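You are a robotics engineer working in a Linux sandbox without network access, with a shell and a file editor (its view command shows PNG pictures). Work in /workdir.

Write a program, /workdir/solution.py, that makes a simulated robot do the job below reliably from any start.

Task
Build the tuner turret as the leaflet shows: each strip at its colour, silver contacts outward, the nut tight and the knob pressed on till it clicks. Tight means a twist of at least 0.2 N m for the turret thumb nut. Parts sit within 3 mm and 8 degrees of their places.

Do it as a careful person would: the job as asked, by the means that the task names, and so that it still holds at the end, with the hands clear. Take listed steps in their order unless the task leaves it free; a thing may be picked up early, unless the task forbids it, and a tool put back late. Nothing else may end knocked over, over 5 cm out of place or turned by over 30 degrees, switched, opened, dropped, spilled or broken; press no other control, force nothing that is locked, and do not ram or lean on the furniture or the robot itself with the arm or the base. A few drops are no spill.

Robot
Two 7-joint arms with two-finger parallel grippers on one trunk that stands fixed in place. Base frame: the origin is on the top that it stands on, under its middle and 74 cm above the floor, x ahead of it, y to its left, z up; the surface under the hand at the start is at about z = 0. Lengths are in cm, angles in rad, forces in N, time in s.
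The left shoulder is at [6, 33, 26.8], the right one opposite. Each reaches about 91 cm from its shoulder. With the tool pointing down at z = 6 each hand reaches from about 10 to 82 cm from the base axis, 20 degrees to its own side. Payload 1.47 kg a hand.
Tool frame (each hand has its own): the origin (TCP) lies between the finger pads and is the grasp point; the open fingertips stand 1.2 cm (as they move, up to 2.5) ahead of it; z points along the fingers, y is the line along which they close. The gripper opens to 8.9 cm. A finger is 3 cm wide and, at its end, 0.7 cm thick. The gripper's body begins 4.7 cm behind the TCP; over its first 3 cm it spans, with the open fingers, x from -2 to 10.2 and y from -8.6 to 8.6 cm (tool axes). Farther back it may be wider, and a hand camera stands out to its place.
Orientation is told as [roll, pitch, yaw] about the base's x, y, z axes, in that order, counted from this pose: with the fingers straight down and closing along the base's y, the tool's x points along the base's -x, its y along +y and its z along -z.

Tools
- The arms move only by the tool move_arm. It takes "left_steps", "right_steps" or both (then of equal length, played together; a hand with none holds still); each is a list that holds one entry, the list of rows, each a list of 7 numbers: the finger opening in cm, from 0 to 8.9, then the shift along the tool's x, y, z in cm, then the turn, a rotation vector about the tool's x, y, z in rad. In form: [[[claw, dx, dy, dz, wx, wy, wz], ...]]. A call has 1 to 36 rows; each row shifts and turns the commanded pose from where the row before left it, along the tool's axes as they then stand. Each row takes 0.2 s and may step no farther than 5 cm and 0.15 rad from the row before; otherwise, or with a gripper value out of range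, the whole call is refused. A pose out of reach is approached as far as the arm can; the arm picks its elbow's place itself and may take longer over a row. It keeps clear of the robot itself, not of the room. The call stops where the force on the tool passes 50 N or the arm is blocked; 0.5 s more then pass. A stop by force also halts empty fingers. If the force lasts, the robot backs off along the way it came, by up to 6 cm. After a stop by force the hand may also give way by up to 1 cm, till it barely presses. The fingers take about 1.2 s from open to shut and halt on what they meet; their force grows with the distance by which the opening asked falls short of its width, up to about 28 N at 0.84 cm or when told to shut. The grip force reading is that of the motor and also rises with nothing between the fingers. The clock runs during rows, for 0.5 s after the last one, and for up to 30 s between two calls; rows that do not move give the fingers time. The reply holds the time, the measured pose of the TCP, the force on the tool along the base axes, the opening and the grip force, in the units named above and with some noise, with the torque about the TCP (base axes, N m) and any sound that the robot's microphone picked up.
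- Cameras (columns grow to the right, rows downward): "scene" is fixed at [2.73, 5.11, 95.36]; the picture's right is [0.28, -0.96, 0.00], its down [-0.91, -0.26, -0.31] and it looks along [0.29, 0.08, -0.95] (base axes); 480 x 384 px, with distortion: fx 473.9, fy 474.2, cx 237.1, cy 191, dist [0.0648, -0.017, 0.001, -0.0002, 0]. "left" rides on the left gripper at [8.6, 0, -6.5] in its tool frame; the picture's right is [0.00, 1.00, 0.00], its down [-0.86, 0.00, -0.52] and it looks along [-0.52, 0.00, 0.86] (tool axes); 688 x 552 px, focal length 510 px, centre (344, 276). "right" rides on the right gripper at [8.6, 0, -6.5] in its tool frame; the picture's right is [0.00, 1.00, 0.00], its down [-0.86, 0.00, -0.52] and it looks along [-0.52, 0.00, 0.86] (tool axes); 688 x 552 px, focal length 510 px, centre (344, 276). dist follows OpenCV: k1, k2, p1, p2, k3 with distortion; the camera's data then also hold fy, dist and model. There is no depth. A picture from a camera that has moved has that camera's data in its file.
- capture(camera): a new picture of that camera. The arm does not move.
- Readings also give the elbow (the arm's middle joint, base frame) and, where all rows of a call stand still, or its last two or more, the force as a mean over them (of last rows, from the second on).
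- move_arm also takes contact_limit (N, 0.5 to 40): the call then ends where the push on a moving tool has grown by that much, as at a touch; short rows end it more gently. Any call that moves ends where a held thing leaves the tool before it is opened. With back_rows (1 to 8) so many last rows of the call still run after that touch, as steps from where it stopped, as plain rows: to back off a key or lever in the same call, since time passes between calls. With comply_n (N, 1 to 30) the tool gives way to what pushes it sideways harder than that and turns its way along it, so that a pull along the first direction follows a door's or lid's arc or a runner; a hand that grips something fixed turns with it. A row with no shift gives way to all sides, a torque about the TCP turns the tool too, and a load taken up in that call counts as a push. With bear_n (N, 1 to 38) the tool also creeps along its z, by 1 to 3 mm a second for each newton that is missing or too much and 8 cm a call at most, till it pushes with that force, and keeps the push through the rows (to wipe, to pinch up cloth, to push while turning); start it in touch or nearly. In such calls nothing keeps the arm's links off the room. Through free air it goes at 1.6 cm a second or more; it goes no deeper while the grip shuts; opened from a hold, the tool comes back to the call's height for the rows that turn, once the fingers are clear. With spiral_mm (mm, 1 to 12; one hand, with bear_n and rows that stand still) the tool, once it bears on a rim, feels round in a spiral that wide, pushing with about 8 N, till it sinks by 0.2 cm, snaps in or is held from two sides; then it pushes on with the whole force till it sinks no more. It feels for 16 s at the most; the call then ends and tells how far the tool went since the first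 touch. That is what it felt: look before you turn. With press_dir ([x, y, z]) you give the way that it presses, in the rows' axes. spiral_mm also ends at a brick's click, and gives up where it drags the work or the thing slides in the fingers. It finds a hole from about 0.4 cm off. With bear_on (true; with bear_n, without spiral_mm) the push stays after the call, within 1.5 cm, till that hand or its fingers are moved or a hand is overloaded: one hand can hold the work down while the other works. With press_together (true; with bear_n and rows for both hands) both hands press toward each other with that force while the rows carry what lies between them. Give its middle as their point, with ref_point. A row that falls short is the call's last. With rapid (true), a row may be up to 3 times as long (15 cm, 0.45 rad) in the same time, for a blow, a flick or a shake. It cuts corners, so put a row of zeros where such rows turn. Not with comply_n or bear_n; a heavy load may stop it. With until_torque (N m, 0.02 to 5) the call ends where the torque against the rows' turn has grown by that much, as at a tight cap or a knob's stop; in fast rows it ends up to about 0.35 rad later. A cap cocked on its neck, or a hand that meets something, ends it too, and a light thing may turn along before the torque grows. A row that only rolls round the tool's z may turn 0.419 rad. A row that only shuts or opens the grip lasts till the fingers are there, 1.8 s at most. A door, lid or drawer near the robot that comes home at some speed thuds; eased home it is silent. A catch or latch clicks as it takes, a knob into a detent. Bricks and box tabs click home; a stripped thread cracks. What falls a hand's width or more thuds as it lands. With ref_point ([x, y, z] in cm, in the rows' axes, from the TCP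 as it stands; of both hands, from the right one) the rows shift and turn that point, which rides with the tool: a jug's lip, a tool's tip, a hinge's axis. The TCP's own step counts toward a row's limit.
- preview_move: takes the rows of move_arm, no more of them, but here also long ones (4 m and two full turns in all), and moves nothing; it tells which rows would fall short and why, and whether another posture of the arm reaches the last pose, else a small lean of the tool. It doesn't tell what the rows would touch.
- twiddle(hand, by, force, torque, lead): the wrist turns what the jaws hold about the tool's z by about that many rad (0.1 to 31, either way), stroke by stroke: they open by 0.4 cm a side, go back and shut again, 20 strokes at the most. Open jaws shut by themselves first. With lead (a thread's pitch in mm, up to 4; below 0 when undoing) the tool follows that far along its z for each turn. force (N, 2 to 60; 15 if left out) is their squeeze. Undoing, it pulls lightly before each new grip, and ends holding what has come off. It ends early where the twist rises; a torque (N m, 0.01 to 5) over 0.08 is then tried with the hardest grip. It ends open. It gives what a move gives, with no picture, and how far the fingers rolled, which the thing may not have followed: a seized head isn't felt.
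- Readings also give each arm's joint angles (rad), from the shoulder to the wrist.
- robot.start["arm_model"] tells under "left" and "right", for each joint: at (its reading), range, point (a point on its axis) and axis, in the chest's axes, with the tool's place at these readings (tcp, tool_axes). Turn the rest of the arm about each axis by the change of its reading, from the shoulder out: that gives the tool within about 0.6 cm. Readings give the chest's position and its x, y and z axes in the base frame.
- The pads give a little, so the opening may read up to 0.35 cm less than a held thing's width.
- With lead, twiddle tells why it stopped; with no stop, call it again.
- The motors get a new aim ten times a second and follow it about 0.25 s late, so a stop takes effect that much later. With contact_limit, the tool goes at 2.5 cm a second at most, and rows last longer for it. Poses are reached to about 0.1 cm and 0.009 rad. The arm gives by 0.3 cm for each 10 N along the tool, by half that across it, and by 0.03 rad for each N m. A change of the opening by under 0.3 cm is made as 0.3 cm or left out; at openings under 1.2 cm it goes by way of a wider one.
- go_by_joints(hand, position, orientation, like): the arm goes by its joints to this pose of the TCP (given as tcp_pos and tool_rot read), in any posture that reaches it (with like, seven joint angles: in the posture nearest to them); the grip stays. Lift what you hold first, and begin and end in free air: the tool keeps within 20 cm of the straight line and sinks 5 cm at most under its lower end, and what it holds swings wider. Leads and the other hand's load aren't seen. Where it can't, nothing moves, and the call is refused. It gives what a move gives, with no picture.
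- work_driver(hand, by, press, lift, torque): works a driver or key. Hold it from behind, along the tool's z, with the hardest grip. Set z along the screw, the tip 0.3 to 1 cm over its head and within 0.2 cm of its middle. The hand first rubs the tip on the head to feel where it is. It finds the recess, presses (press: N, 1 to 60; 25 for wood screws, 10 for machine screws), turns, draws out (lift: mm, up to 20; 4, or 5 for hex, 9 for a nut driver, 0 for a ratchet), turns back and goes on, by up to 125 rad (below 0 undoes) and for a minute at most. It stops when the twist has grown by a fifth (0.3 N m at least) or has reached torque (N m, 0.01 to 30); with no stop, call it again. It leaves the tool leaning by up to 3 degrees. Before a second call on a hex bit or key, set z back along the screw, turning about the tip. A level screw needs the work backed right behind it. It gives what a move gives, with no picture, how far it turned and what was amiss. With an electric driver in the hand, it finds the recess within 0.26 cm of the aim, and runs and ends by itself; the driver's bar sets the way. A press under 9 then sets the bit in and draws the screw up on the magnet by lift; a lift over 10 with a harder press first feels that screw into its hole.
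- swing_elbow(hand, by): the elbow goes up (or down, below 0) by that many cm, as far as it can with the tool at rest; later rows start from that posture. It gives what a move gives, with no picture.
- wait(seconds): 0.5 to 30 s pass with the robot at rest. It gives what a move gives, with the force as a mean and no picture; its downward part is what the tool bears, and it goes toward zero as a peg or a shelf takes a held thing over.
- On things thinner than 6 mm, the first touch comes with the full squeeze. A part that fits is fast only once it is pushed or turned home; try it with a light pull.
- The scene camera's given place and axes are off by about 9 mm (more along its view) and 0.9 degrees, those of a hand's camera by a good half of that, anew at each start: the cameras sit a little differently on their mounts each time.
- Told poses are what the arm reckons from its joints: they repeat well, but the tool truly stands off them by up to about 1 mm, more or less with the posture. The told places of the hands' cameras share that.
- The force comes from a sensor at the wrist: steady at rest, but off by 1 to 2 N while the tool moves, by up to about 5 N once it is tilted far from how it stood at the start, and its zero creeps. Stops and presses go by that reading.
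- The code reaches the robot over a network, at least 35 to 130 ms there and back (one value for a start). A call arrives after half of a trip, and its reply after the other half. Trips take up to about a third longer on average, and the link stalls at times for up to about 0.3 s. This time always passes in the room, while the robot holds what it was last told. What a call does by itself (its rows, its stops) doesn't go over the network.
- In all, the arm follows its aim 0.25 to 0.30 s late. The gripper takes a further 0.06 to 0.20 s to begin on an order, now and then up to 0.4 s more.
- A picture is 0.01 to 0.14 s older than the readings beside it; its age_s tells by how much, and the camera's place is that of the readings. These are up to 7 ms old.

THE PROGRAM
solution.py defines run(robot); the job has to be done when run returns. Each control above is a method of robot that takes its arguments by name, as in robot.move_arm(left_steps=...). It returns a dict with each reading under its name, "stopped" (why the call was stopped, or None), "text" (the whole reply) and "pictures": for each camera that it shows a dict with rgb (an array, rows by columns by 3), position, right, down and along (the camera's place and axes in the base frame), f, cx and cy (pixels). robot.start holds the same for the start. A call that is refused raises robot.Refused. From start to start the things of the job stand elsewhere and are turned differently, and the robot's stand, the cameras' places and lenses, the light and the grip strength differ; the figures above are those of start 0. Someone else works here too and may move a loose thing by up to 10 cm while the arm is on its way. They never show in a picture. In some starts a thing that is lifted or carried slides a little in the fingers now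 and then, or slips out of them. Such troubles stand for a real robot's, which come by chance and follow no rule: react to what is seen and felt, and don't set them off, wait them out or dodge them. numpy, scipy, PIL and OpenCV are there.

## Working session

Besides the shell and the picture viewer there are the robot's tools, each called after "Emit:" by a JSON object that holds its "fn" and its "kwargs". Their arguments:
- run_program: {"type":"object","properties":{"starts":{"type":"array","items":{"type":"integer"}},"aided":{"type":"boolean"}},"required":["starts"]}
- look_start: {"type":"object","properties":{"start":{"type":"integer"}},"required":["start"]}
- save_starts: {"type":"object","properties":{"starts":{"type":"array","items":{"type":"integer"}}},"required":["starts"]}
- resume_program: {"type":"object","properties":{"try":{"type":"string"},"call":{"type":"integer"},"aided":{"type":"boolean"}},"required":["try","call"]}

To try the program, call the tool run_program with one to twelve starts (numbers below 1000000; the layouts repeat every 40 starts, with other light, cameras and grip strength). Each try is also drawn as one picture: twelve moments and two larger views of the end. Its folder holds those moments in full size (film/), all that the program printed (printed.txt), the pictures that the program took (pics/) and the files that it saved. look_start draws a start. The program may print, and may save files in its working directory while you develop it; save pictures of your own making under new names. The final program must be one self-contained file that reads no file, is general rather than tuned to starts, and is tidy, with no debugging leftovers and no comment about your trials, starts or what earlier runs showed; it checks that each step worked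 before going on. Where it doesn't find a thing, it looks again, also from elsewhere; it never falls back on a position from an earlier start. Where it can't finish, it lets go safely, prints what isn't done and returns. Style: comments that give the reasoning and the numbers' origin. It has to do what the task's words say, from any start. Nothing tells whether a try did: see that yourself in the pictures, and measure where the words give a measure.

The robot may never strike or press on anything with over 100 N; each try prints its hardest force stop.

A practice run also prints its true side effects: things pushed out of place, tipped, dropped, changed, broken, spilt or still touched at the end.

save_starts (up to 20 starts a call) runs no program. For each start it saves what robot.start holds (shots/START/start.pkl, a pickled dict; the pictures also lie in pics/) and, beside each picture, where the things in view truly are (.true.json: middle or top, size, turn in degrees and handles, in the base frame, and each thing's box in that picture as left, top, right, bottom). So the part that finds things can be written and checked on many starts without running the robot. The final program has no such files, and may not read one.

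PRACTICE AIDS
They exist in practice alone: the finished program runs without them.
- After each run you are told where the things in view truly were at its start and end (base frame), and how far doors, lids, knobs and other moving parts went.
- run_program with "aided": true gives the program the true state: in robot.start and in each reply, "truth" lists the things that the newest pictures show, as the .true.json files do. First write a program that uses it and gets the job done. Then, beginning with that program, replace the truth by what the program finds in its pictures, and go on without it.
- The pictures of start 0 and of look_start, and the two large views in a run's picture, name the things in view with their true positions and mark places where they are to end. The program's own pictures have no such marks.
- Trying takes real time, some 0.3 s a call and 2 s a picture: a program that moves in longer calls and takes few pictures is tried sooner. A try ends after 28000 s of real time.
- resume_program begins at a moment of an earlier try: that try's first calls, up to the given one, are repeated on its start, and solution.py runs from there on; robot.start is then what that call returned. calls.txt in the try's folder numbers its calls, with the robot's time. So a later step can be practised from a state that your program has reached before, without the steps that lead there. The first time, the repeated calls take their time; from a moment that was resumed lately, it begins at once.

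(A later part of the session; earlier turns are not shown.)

```bash
cd /workdir && wc -l src/*.py dev/*.py && cat src/a_head.py src/b_arm.py src/c_room.py
```

```text
    66 src/a_head.py
   108 src/b_arm.py
   163 src/c_room.py
   216 src/d_view.py
   384 src/e_find.py
   158 src/e_more.py
   220 src/f_rig.py
   504 src/g_task.py
    54 dev/S.py
     4 dev/build.py
    44 dev/carve.py
    24 dev/carve2.py
    10 dev/crop.py
    43 dev/hooks.py
    19 dev/layouts.py
   111 dev/lib.py
    23 dev/m_drum.py
    22 dev/maps.py
    16 dev/mont.py
     8 dev/sub.py
    10 dev/tile.py
    76 dev/vis.py
    41 dev/x_collect.py
    37 dev/x_drop.py
     6 dev/x_survey.py
  2367 total
from collections import namedtuple
from functools import cached_property
from itertools import chain, islice, product

import cv2
import numpy as np
from scipy.ndimage import maximum_filter
from scipy.optimize import least_squares, linear_sum_assignment
from scipy.spatial.transform import Rotation
from scipy.special import expit

PI = np.pi
UP = np.array([0.0, 0.0, 1.0])
HANDS = ("left", "right")


def other_hand(hand):
    return HANDS[1 - HANDS.index(hand)]


def turn(axis, angle):
    """Rotation matrices about base axis 0, 1 or 2, for one angle or an array of them."""
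    angle = np.asarray(angle, float)
    i, j = (axis + 1) % 3, (axis + 2) % 3
    R = np.zeros(angle.shape + (3, 3))
    R[..., axis, axis] = 1
    R[..., i, i] = R[..., j, j] = np.cos(angle)
    R[..., j, i] = np.sin(angle)
    R[..., i, j] = -np.sin(angle)
    return R


def rotation(vector):
    return cv2.Rodrigues(np.asarray(vector, float))[0]


def rotation_vector(R):
    return Rotation.from_matrix(R).as_rotvec()


def wrap(angle, period=2 * PI):
    return (angle + period / 2) % period - period / 2


def heading(angle):
    return np.array([np.cos(angle), np.sin(angle), 0.0])


def at_height(place, z):
    return np.array([place[0], place[1], z], float)


def norm(v):
    return np.linalg.norm(v, axis=-1)


TOOL_DOWN = np.diag([-1.0, 1.0, -1.0])      # the tool's axes at roll = pitch = yaw = 0


def tool_axes(yaw, pitch=0.0, roll=0.0):
    """The tool's axes; the camera then rides on the side that faces away from `yaw`."""
    return turn(2, yaw) @ turn(1, pitch) @ turn(0, roll) @ TOOL_DOWN


def tool_angles(R):
    return Rotation.from_matrix(R @ TOOL_DOWN).as_euler("xyz")
# ---------------------------------------------------------------------------------------------
# The arms: kinematics and shape. The lengths are those of robot.start["arm_model"]. The arms
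# are mirror images; one chain serves both if the left one's joints 1, 3, 5 and 7 change their sign.
# ---------------------------------------------------------------------------------------------

SHOULDER = {"left": np.array([6.0, 33.0, 26.8]), "right": np.array([6.0, -33.0, 26.8])}
SIGN = {"left": np.array([-1, 1, -1, 1, -1, 1, -1]), "right": np.ones(7)}
UPPER_ARM = np.array([5.25, 0.0, 29.3])
FOREARM = np.array([-7.75, 0.0, 34.25])
WRIST = np.array([-7.6, 0.0, 24.7])
FLANGE = np.diag([-1.0, -1.0, 1.0])
JOINT_LOW = np.array([-3.054, -2.025, -3.054, -0.052, -3.054, -1.658, -3.054])
JOINT_HIGH = np.array([3.054, 2.059, 3.054, 3.159, 3.054, 3.107, 3.054])


def link_frames(hand, q):
    """Origins (n, 7, 3) and axes (n, 7, 3, 3) of links 1 to 6 and of the tool, for n postures."""
    q = np.atleast_2d(q)
    axes, R = [], np.eye(3)
    for joint in range(7):
        R = R @ turn(1 if joint % 2 else 2, q[:, joint])
        axes.append(R)
    shoulder = np.broadcast_to(SHOULDER[hand], (len(q), 3))
    elbow = shoulder + axes[2] @ UPPER_ARM
    wrist = elbow + axes[3] @ FOREARM
    axes[6] = axes[6] @ FLANGE
    origins = [shoulder, shoulder, shoulder, elbow, wrist, wrist, wrist + axes[5] @ WRIST]
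    return np.stack(origins, 1), np.stack(axes, 1)


def tool_pose(hand, q):
    origins, axes = link_frames(hand, q)
    return origins[0, 6], axes[0, 6]


def postures(hand, place, R, rolls):
    """All postures that reach a tool pose with the last joint at one of the angles `rolls`."""
    R6 = R @ FLANGE @ turn(2, -rolls)
    reach = place - R6 @ WRIST - SHOULDER[hand]
    a, b = norm(UPPER_ARM), norm(FOREARM)
    bend = (norm(reach) ** 2 - a * a - b * b) / (2 * a * b)
    ok = np.abs(bend) < 1
    R6, reach, rolls = R6[ok], reach[ok], rolls[ok]
    q4 = np.arccos(bend[ok]) + np.arctan2(UPPER_ARM[0], UPPER_ARM[2]) - np.arctan2(FOREARM[0], FOREARM[2])
    # The elbow may swivel round the line from shoulder to wrist. Joint 5's axis has to stand
    # square to joint 6's, which leaves two places on that circle.
    line = turn(1, -q4) @ UPPER_ARM + FOREARM
    line /= norm(line)[:, None]
    u = reach / norm(reach)[:, None]
    across = R6[:, :, 1] - u * (R6[:, :, 1] * u).sum(1, keepdims=True)
    cosine = -line[:, 2] * (R6[:, :, 1] * u).sum(1) / (line[:, 0] * norm(across) + 1e-12)
    across /= norm(across)[:, None] + 1e-12
    ok = np.abs(cosine) < 1
    sine = np.sqrt(np.clip(1 - cosine ** 2, 0, 1))
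    found = []
    for side in (1, -1):
        v = cosine[:, None] * across + side * sine[:, None] * np.cross(u, across)
        z = line[:, 2:] * u + line[:, :1] * v
        x = line[:, :1] * u - line[:, 2:] * v
        R4 = np.stack([x, np.cross(z, x), z], 2)
        W = R4.transpose(0, 2, 1) @ R6
        q5, q6 = np.arctan2(-W[:, 0, 1], W[:, 1, 1]), np.arctan2(-W[:, 2, 0], W[:, 2, 2])
        S = R4 @ turn(1, -q4)
        for s in (1, -1):
            found.append(np.stack([np.arctan2(s * S[:, 1, 2], s * S[:, 0, 2]),
                                   s * np.arccos(np.clip(S[:, 2, 2], -1, 1)),
                                   np.arctan2(s * S[:, 2, 1], -s * S[:, 2, 0]), q4, q5, q6, rolls], 1)[ok])
    q = np.vstack(found)
    return q[((q > JOINT_LOW) & (q < JOINT_HIGH)).all(1)]


def _balls(link, *pieces):
    """Rows of (link, x, y, z, radius) that fill the capsules (start, end, radius) of one link."""
    rows = []
    for start, end, radius in pieces:
        n = int(np.ceil(norm(np.subtract(end, start)) / (0.8 * radius))) + 1
        rows += [(link, *p, radius) for p in np.linspace(start, end, n)]
    return rows


# The left arm's links as balls in each link's own frame, measured in the cameras' pictures.
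ARM_BALLS = np.array(
    _balls(0, ((0, 0, -12), (0, 0, 0), 4.9), ((0, -3.7, 0), (0, -7.5, 0), 5.2))
    + _balls(1, ((0, -7.5, 4), (0, -7.5, 11), 5.0), ((0, -3.7, 11.5), (0, 0, 12), 5.2))
    + _balls(2, ((0, 0, 16), (5.25, 0, 29.3), 4.9), ((5.25, 4, 29.3), (5.25, 8, 29.3), 4.8))
    + _balls(3, ((-2.5, 8, 3.2), (-7.75, 7.5, 9.7), 4.6), ((-7.75, 3.7, 10.2), (-7.75, 0, 10.7), 4.7),
             ((-7.75, 0, 14.7), (-7.75, 0, 18.7), 4.5))
    + _balls(4, ((0, 0, -11.5), (0, 0, -11.5), 4.4), ((0, 3.5, -9), (0, 6.5, -5.5), 3.3),
             ((0, 6, -2.7), (0, 6, -2.7), 3.5), ((0, -1, 0), (0, 5, 0), 4.3))
    + _balls(5, ((-3.8, 0, 0), (-7.6, 0, 0), 4.4), ((-7.6, 0, 3.2), (-7.6, 0, 9.5), 4.2)))


def hand_balls(opening):
    """Rows of (x, y, z, radius) in the tool's frame: housing, knuckles, fingers and camera."""
    w = opening / 2
    rows = [(-3.8, 0, -11, 2.2), (8.9, 0, -6.9, 2.3), (6, 0, -9.7, 1.5)]
    for s in (1, -1):
        rows += [(0, 2 * s, -13, 3.3), (0, 2.6 * s, -9.5, 3.0), (0, s * (w / 2 + 3), -7, 2.3),
                 (0, s * (w + 2.3), -4.3, 2.3), (0, s * (w + 0.7), -1.5, 1.7), (0, s * (w + 0.4), 0.9, 1.6)]
    return np.array(rows)


def arm_balls(hand, q, tool_balls):
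    """Centres (n, m, 3), radii (m) and link numbers (m) of the arm with this outline of its tool."""
    balls = np.vstack([ARM_BALLS * [1, 1, 1 if hand == "left" else -1, 1, 1], np.c_[np.full(len(tool_balls), 6), tool_balls]])
    link = balls[:, 0].astype(int)
    origins, axes = link_frames(hand, q)
    return origins[:, link] + np.einsum("nmij,mj->nmi", axes[:, link], balls[:, 1:4]), balls[:, 4], link
# ---------------------------------------------------------------------------------------------
# The room and the ways through it. The robot keeps clear of itself but not of the room, and its
# left elbow works a hand's width from a wall, so every posture and every way is checked here.
# ---------------------------------------------------------------------------------------------

MAST_BALLS = np.array(_balls(0, ((0, 0, 0), (0, 0, 2), 5.2), ((0, 0, 7), (0, 0, 7), 4.0),
                             ((-9, 0, 11), (3.5, 0, 11), 3.0), ((-1, 0, 14), (-16, 0, 72), 2.6),
                             ((-12, 0, 80), (-12, 0, 80), 10.0)))[:, 1:]
TRAVEL_FLOOR = 17.5         # between places all of the hand stays above the 16.2 cm spindle
# The back wall stands 66 cm or more ahead, and no work lies farther than 50 cm; nor any to the
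# right of the right arm's elbow.
FARTHEST, RIGHTMOST = 61.0, -80.0
JOINT_WEIGHT = np.array([1.0, 1.0, 0.8, 0.8, 0.5, 0.5, 0.3])
# Under way the robot's elbow strays up to 0.1 rad from the plan; the first counts of Space.margins allow for that.
UNDER_WAY = (2.5, 1.5, 0.0, 0.0, 1.0, 1.5, 1.5)
ROLLS = np.arange(-2.95, 2.95, 0.0125)


class Solid:
    """An upright box with rounded corners, from which the arms keep `gap` cm away.

    `lean` tips it backward by that much for each cm up."""

    def __init__(self, place, top, radius=0.0, half=(0.0, 0.0), yaw=0.0, lean=0.0, gap=0.3):
        self.place, self.top, self.radius, self.gap = at_height(place, 0), top, radius, gap
        self.half, self.axes, self.lean = np.array(half), turn(2, yaw), lean

    def distance(self, points):
        local = (points - self.place) @ self.axes
        local[..., 0] -= self.lean * local[..., 2]
        outside = np.abs(local[..., :2]) - self.half
        aside = norm(np.maximum(outside, 0)) + np.minimum(outside.max(-1), 0) - self.radius
        aside /= np.hypot(1, self.lean)
        above = local[..., 2] - self.top
        return np.where((aside > 0) & (above > 0), np.hypot(aside, above), np.maximum(aside, above))


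def column_balls(hand):
    """The column that an arm stands on, its foot and the sockets at its back."""
    x, y, _ = SHOULDER[hand]
    return np.array(_balls(0, ((x, y, 3), (x, y, 11), 5.2), ((x, y, -3), (x, y, -3), 7.5),
                           ((x - 7, y, 4), (x - 7, y, 7), 3.5)))[:, 1:]


def ball_gaps(centres, radii, others):
    """The least gap of each of n sets of balls to the fixed balls `others` (rows x, y, z, radius)."""
    square = (centres ** 2).sum(-1)[..., None] + (others[:, :3] ** 2).sum(-1) - 2 * centres @ others[:, :3].T
    return (np.sqrt(np.maximum(square, 0)) - radii[:, None] - others[:, 3]).min((1, 2))


class Space:
    """What one arm has to keep clear of while the other stands still."""

    def __init__(self, hand, tool_balls, other_balls, wall, solids):
        self.hand, self.tool_balls, self.wall, self.solids = hand, tool_balls, wall, solids
        self.other, self.column = other_balls, column_balls(hand)
        link = np.r_[ARM_BALLS[:, 0], np.full(len(tool_balls), 6)]
        self.pairs = np.nonzero((link[None] - link[:, None] >= 3) | ((link[:, None] == 4) & (link[None] == 6)))
        # The robot refuses to bring its wrist within about 3 cm of its own upper arm, and its hand within 2.
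        self.pair_gaps = np.where(link[self.pairs[0]] < 3, np.where(link[self.pairs[1]] < 6, 3.5, 2.2), 1.0)

    def margins(self, q, low=False):
        """For n postures, what there is to spare on each count; below 0 means too close, 3 is ample.

        `low` is for the straight moves down to the work, where the fingers go between things."""
        q = np.atleast_2d(q)
        centres, radii, link = arm_balls(self.hand, q, self.tool_balls)
        i, j = self.pairs
        outer = link >= 3
        bulky = outer & np.r_[np.ones(len(ARM_BALLS), bool), self.tool_balls[:, 2] < -3] if low else outer
        lowest = (centres[..., 2] - radii)[:, bulky].min(1)
        # The robot itself lifts an elbow that is less than about 16 cm over its shoulder.
        origins = link_frames(self.hand, q)[0] - SHOULDER[self.hand]
        elbow, line = origins[:, 3], origins[:, 4] / norm(origins[:, 4])[:, None]
        along = (elbow * line).sum(1)
        highest = along * line[:, 2] + np.sqrt(np.maximum(0, (norm(elbow) ** 2 - along ** 2) * (1 - line[:, 2] ** 2)))
        to_wall = self.wall - centres[..., 1] - radii
        counts = [to_wall[:, link < 5].min(1) - 3.0, to_wall[:, link >= 5].min(1) - 1.5,
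                  (np.minimum(FARTHEST - centres[..., 0], centres[..., 1] - RIGHTMOST) - radii).min(1),
                  (norm(centres[:, i] - centres[:, j]) - radii[i] - radii[j] - self.pair_gaps).min(1),
                  ball_gaps(centres[:, outer], radii[outer], np.vstack([self.column, MAST_BALLS])) - 1.0,
                  ball_gaps(centres[:, ~outer], radii[~outer], MAST_BALLS) - 2.0,
                  ball_gaps(centres, radii, self.other) - 2.5,
                  10 * (lowest - (1.0 if low else TRAVEL_FLOOR)),
                  15 * (np.minimum(q - JOINT_LOW, JOINT_HIGH - q).min(1) - 0.12),
                  15 * (2.6 - np.abs(q[:, 0] + q[:, 2])),       # the forearm never swings round behind the robot
                  elbow[:, 2] - np.minimum(16.0, highest - 2.0)]
        counts += [4 * ((s.distance(centres[:, bulky]) - radii[bulky]).min(1) - s.gap) for s in self.solids]
        return np.stack(counts, 1)

    def options(self, poses, roll=0.0):
        """Postures for the first of these tool poses from which the hand can go straight on to the
        others and there turn its last joint by `roll`, with the least margin that each meets."""
        q = postures(self.hand, *poses[0], ROLLS)
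        q = q[link_frames(self.hand, q)[0][:, 3, 2] > 28] if len(q) else q
        if not len(q):
            return q, np.zeros(0)
        q = q[np.unique(np.round(q / 0.2), axis=0, return_index=True)[1]]
        spare = self.margins(q, low=poses[0][0][2] < TRAVEL_FLOOR).min(1)
        q, spare = q[spare > -1], spare[spare > -1]
        now = q
        for place, R in poses[1:]:
            after = postures(self.hand, place, R, ROLLS)
            if not len(after) or not len(q):
                return q[:0], spare[:0]
            # In move_arm the joints change as little as they can.
            change = norm(after[None] - now[:, None])
            now = after[change.argmin(1)]
            spare = np.minimum(spare, np.minimum(self.margins(now, low=True).min(1), 10 * (1.0 - change.min(1))))
        for angle in np.arange(roll, 0, -0.4) if len(q) else ():
            spare = np.minimum(spare, self.margins(now + angle * np.eye(7)[6], low=True).min(1))
        return q, spare

    def route(self, start, goal):
        """Postures that lead from start to goal by straight, clear lines of the joints, or None."""
        ends = self.margins([start, goal])
        wanted = np.r_[UNDER_WAY, np.zeros(ends.shape[1] - len(UNDER_WAY))]

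        def reach(a, b):
            """The last clear posture on the line from a to b."""
            q = np.linspace(a, b, int(np.abs((b - a) * JOINT_WEIGHT).max() / 0.04) + 2)
            # From a tight end the room has to grow, by 2 cm for each rad.
            grown = ends + 2.0 * np.sign(wanted) * norm((q[:, None] - [start, goal]) * JOINT_WEIGHT)[..., None]
            clear = (self.margins(q) >= np.minimum(grown.min(1), wanted) - 0.15).all(1)
            return b if clear.all() else q[max(0, clear.argmin() - 2)]

        if reach(start, goal) is goal:
            return [start, goal]
        rng = np.random.default_rng(int(1000 * abs(start.sum())))
        trees = [[[start]], [[goal]]]           # two random trees; each node is its way from the root

        def grow(tree, aim):
            way = min(tree, key=lambda w: norm((w[-1] - aim) * JOINT_WEIGHT))
            end = reach(way[-1], aim)
            if end is aim or norm(end - way[-1]) > 0.1:
                tree.append(way + [end])
                return tree[-1]
            return way

        for attempt in range(800):
            aim = start + (goal - start) * rng.uniform() + rng.normal(size=7) * min(1.5, 0.3 + attempt / 60)
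            near, far = trees[attempt % 2], trees[1 - attempt % 2]
            first = grow(near, np.clip(aim, JOINT_LOW, JOINT_HIGH))
            second = grow(far, first[-1])
            if second[-1] is first[-1]:
                break
        else:
            return None
        way = first + second[-2::-1]
        way = way[::-1] if attempt % 2 else way
        for _ in range(40):                     # cut corners
            if len(way) < 3:
                break
            i, j = np.sort(rng.choice(len(way) - 1, 2, replace=False))
            a, b = (way[k] + (way[k + 1] - way[k]) * rng.choice([0, rng.uniform(), 1]) for k in (i, j))
            if norm(b - a) > 0.05 and reach(a, b) is b:
                way = way[:i + 1] + [a, b] + way[j + 1:]
                way = [q for k, q in enumerate(way) if k == 0 or norm(q - way[k - 1]) > 1e-9]
        short = [way[0]]
        while short[-1] is not way[-1]:         # and drop the stops that aren't needed
            k = next(k for k, q in enumerate(way) if q is short[-1])
            short.append(next((q for q in way[:k + 1:-1] if reach(short[-1], q) is q), way[k + 1]))
        return short
```

```bash
cd /workdir && cat src/f_rig.py
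```

```text
# ---------------------------------------------------------------------------------------------
# The robot, with its commanded poses and what is known of the room.
# ---------------------------------------------------------------------------------------------

# An idle arm stands tall with its hand high in front; the left one leans away from the wall.
PARKING = {"left": np.array([-1.57, 0.25, 1.4, 0.7, 0.0, 1.3, 0.0]),
           "right": np.array([-0.1, -0.4, 0.0, 1.3, 0.0, 1.8, 0.0])}
LEG = np.array([0.45] * 6 + [1.0])      # over longer legs the robot may pick another posture than the one asked for
STILL = [0.0] * 6
AWKWARD = 4.0               # the cost of a tight posture or of turning the wrist over; plain moves cost 1 to 3

# A posture in which an arm may arrive at a pose; `choice` tells the caller which of its wishes that is.
Stop = namedtuple("Stop", "cost hand posture pose choice")


class Trouble(Exception):
    """A step didn't work out."""


class Setback(Trouble):
    """A step failed in a way that a new look and a new try may mend."""


class Slip(Setback):
    """A held thing is gone; `place` is where its underside was due by then."""

    def __init__(self, thing, place):
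        super().__init__(f"the {thing.name} slipped out of the fingers")
        self.place = place


def toil(start, goal):
    """The cost of going from one posture to others. Turning the wrist over swings the hand wide."""
    return norm((goal - start) * JOINT_WEIGHT) + AWKWARD * (goal[..., 5] * start[5] < 0)


class Rig:
    def __init__(self, robot):
        self.robot, self.now = robot, robot.start
        self.aim = {hand: self.pose(hand) for hand in HANDS}
        self.claw = {hand: min(8.9, self.opening(hand)) for hand in HANDS}
        self.holds = {}                     # what each hand carries
        self.lens = {hand: Camera() for hand in HANDS}
        self.parked = set()
        self.shunned = []                   # stops from which the hand didn't get down to a thing
        self.busy = "left"                  # the hand that travelled last
        self.way_up = UP                    # and the way by which it has to leave the work, for 1 cm up
        self.wall = None
        # Until the leaflet is found, all the room in which it may stand counts as taken.
        self.solids = {"leaflet": Solid((75, 0), LEAFLET_TOP, half=(38, 150), lean=0.4, gap=1.0)}

    def pose(self, hand):
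        roll, pitch, yaw = self.now[hand + "_tool_rot"]
        return np.array(self.now[hand + "_tcp_pos"], float), tool_axes(yaw, pitch, roll)

    def joints(self, hand):
        return np.array(self.now[hand + "_joint angles"]) * SIGN[hand]

    def opening(self, hand):
        return self.now[hand + "_opening"]

    def call(self, control, **arguments):
        """Works one of the robot's controls, and notices when a held thing is gone."""
        self.now = getattr(self.robot, control)(**arguments)
        for hand, hold in list(self.holds.items()):
            if self.opening(hand) < hold.thing.width - 0.5:
                del self.holds[hand]
                self.aim[hand] = self.pose(hand)
                raise Slip(hold.thing, hold.underside(self.pose(hand)))
        return self.now

    def view(self, hand, picture):
        return View(picture, self.pose(hand)[0], self.lens[hand], self.opening(hand))

    def look(self, hand):
        """A picture, taken once the arm has settled so that the pose read belongs to it."""
        self.call("wait", seconds=0.5)
        reply = self.robot.capture(camera=hand)
        keep(self, hand, reply)
        return self.view(hand, reply["pictures"][hand])

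    # ----- Straight moves -----

    def rows(self, hand, rows, **options):
        """Plays rows and keeps track of the commanded pose, from which the next rows count."""
        self.parked.discard(hand)
        self.claw[hand] = rows[-1][0]
        reply = self.call("move_arm", **{hand + "_steps": [[[float(v) for v in row] for row in rows]]}, **options)
        place, R = self.aim[hand]
        for row in rows:
            place, R = place + R @ row[1:4], R @ rotation(row[4:])
        self.aim[hand] = place, R
        if reply["stopped"] or "bear_n" in options or norm(self.pose(hand)[0] - place) > 0.5:
            self.aim[hand] = self.pose(hand)
        return reply

    def glide(self, hand, place, R=None, claw=None, step=3.0, **options):
        """Moves the tool along a straight line, in rows of `step` cm at most."""
        start, axes = self.aim[hand]
        shift = np.asarray(place, float) - start
        spin = np.zeros(3) if R is None else rotation_vector(axes.T @ R)
        count = int(np.clip(np.ceil(max(norm(shift) / step, norm(spin) / 0.12)), 1, 36))
        claw = self.claw[hand] if claw is None else claw
        return self.rows(hand, [[claw, *((axes @ rotation(spin * k / count)).T @ shift / count), *(spin / count)]
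                                for k in range(count)], **options)

    def rise(self, hand):
        """Takes the hand up to where it and its load may travel."""
        place, R = self.aim[hand]
        balls = self.tool_balls(hand)
        lift = TRAVEL_FLOOR + 0.6 - (place[2] + balls[:, :3] @ R[2] - balls[:, 3]).min()
        if lift > 2.5:
            self.glide(hand, place + 2 * self.way_up, step=1.0)     # gently while it is between other things
        if lift > 0.3:
            self.glide(hand, place + lift * self.way_up)
        self.way_up = UP

    def swivel(self, hand, angle):
        """Rolls the hand by this much, to the side with more room."""
        rolls = np.array([angle, -angle])
        spare = self.space(hand).margins(self.joints(hand) + rolls[:, None] * np.eye(7)[6], low=True).min(1)
        self.glide(hand, self.aim[hand][0], self.aim[hand][1] @ turn(2, rolls[spare.argmax()]))

    def grip(self, hand, claw):
        self.rows(hand, [[claw, *STILL]])
        return self.opening(hand)

    # ----- Ways through free air -----

    def tool_balls(self, hand):
        balls = hand_balls(min(8.9, self.opening(hand)))
        return np.vstack([balls, self.holds[hand].balls()]) if hand in self.holds else balls

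    def space(self, hand, claw=None, planning=False):
        """What this arm has to keep clear of; for `planning` the other arm counts as parked."""
        other = other_hand(hand)
        centres, radii, _ = arm_balls(other, PARKING[other] if planning else self.joints(other), self.tool_balls(other))
        others = np.vstack([np.c_[centres[0], radii], column_balls(other)])
        return Space(hand, self.tool_balls(hand) if claw is None else hand_balls(claw), others, self.wall,
                     list(self.solids.values()))

    def stops(self, hands, choices, claw=None, cost=0.0, roll=0.0):
        """All postures that serve one of the choices; the less room they leave, the more they cost.

        Each choice is a list of tool poses: where to arrive, then where to go on to in straight lines."""
        found = []
        for hand in hands:
            space = self.space(hand, claw, planning=True)
            found += [Stop(cost + 0.4 * max(0, 3 - spare) + AWKWARD * (spare < 0.7), hand, q, poses[0], choice)
                      for choice, poses in choices.items() for q, spare in zip(*space.options(poses, roll)) if spare >= 0]
        return [stop._replace(cost=stop.cost + AWKWARD * sum(
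            other.hand == stop.hand and norm(other.posture - stop.posture) < 0.9 for other in self.shunned)) for stop in found]

    def travel(self, tiers, claw=None):
        """Takes a hand to the best stop that it can get to, and returns that stop or None.

        `tiers` yields lists of stops; a later one is only worked out if nothing good came before."""
        def effort(stop):
            share = 1.0 if stop.hand in self.holds else 0.6
            return stop.cost + share * toil(self.joints(stop.hand), stop.posture) + (other_hand(stop.hand) not in self.parked)

        stops, tries = [], 16
        for tier in chain(tiers, [None]):
            stops += tier or []
            while stops and tries:
                stop = min(stops, key=effort)
                if tier is not None and stop.cost >= AWKWARD:
                    break
                self.park(other_hand(stop.hand))
                if claw is not None and abs(claw - self.claw[stop.hand]) > 0.01:
                    self.grip(stop.hand, claw)
                log("travel", stop.hand, round(stop.cost, 1), round(effort(stop), 1), stop.posture)
                self.busy, start = stop.hand, self.joints(stop.hand)
                if self.go(stop.hand, stop.posture, stop.pose):
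                    return stop
                tries -= 1
                if self.now["stopped"] or norm(self.joints(stop.hand) - start) < 0.05:
                    stops = [s for s in stops if s.hand != stop.hand or norm(s.posture - stop.posture) > 0.5]
        return None

    def park(self, hand):
        for attempt in range(6):
            if hand in self.parked:
                return
            now = self.joints(hand)
            goal = np.r_[PARKING[hand][:6], np.clip(now[6], -2.5, 2.5) * (1 - attempt / 5)]
            if now[5] < 0 and attempt < 3:          # a wrist that is turned over may stay so
                goal[4:6] = 2.6 * np.sign(now[4]), -1.3
            if self.go(hand, goal, tool_pose(hand, goal)):
                self.parked.add(hand)
        if hand not in self.parked:
            raise Trouble(f"the {hand} arm can't get out of the way")

    def go(self, hand, goal, goal_pose):
        """Goes to a posture, in legs so short that the robot keeps to the planned way."""
        way = self.space(hand).route(self.joints(hand), goal)
        if way is None:
            log("no route")
            return False
        self.parked.discard(hand)
        legs = [q for a, b in zip(way, way[1:]) for q in np.linspace(a, b, int(np.abs((b - a) / LEG).max()) + 2)[1:]]
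        return all(self.leg(hand, q, goal_pose if q is legs[-1] else tool_pose(hand, q)) for q in legs)

    def leg(self, hand, q, pose, halvings=2):
        """Tells whether the arm got to this posture. A leg that is refused is often taken in halves."""
        try:
            reply = self.call("go_by_joints", hand=hand, position=pose[0].tolist(),
                              orientation=tool_angles(pose[1]).tolist(), like=(q * SIGN[hand]).tolist())
        except self.robot.Refused as refusal:
            log("refused", hand, self.joints(hand), q, refusal)
            half = (self.joints(hand) + q) / 2
            return (halvings > 0 and self.leg(hand, half, tool_pose(hand, half), halvings - 1)
                    and self.leg(hand, q, pose, halvings - 1))
        self.aim[hand] = self.pose(hand) if reply["stopped"] else pose
        log("leg", hand, "off", np.abs(self.joints(hand) - q).max().round(2), pose[0], self.space(hand).margins(self.joints(hand))[0].min().round(1))
        if reply["stopped"] and hand in self.holds:
            self.grip(hand, 0.0)            # shows whether the load is still there
        # With the wrist straight, joints 5 and 7 trade angles freely; so the links' places are compared.
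        planned, reached = arm_balls(hand, np.array([q, self.joints(hand)]), hand_balls(0))[0]
        return not reply["stopped"] and norm(reached - planned).max() < 5
```

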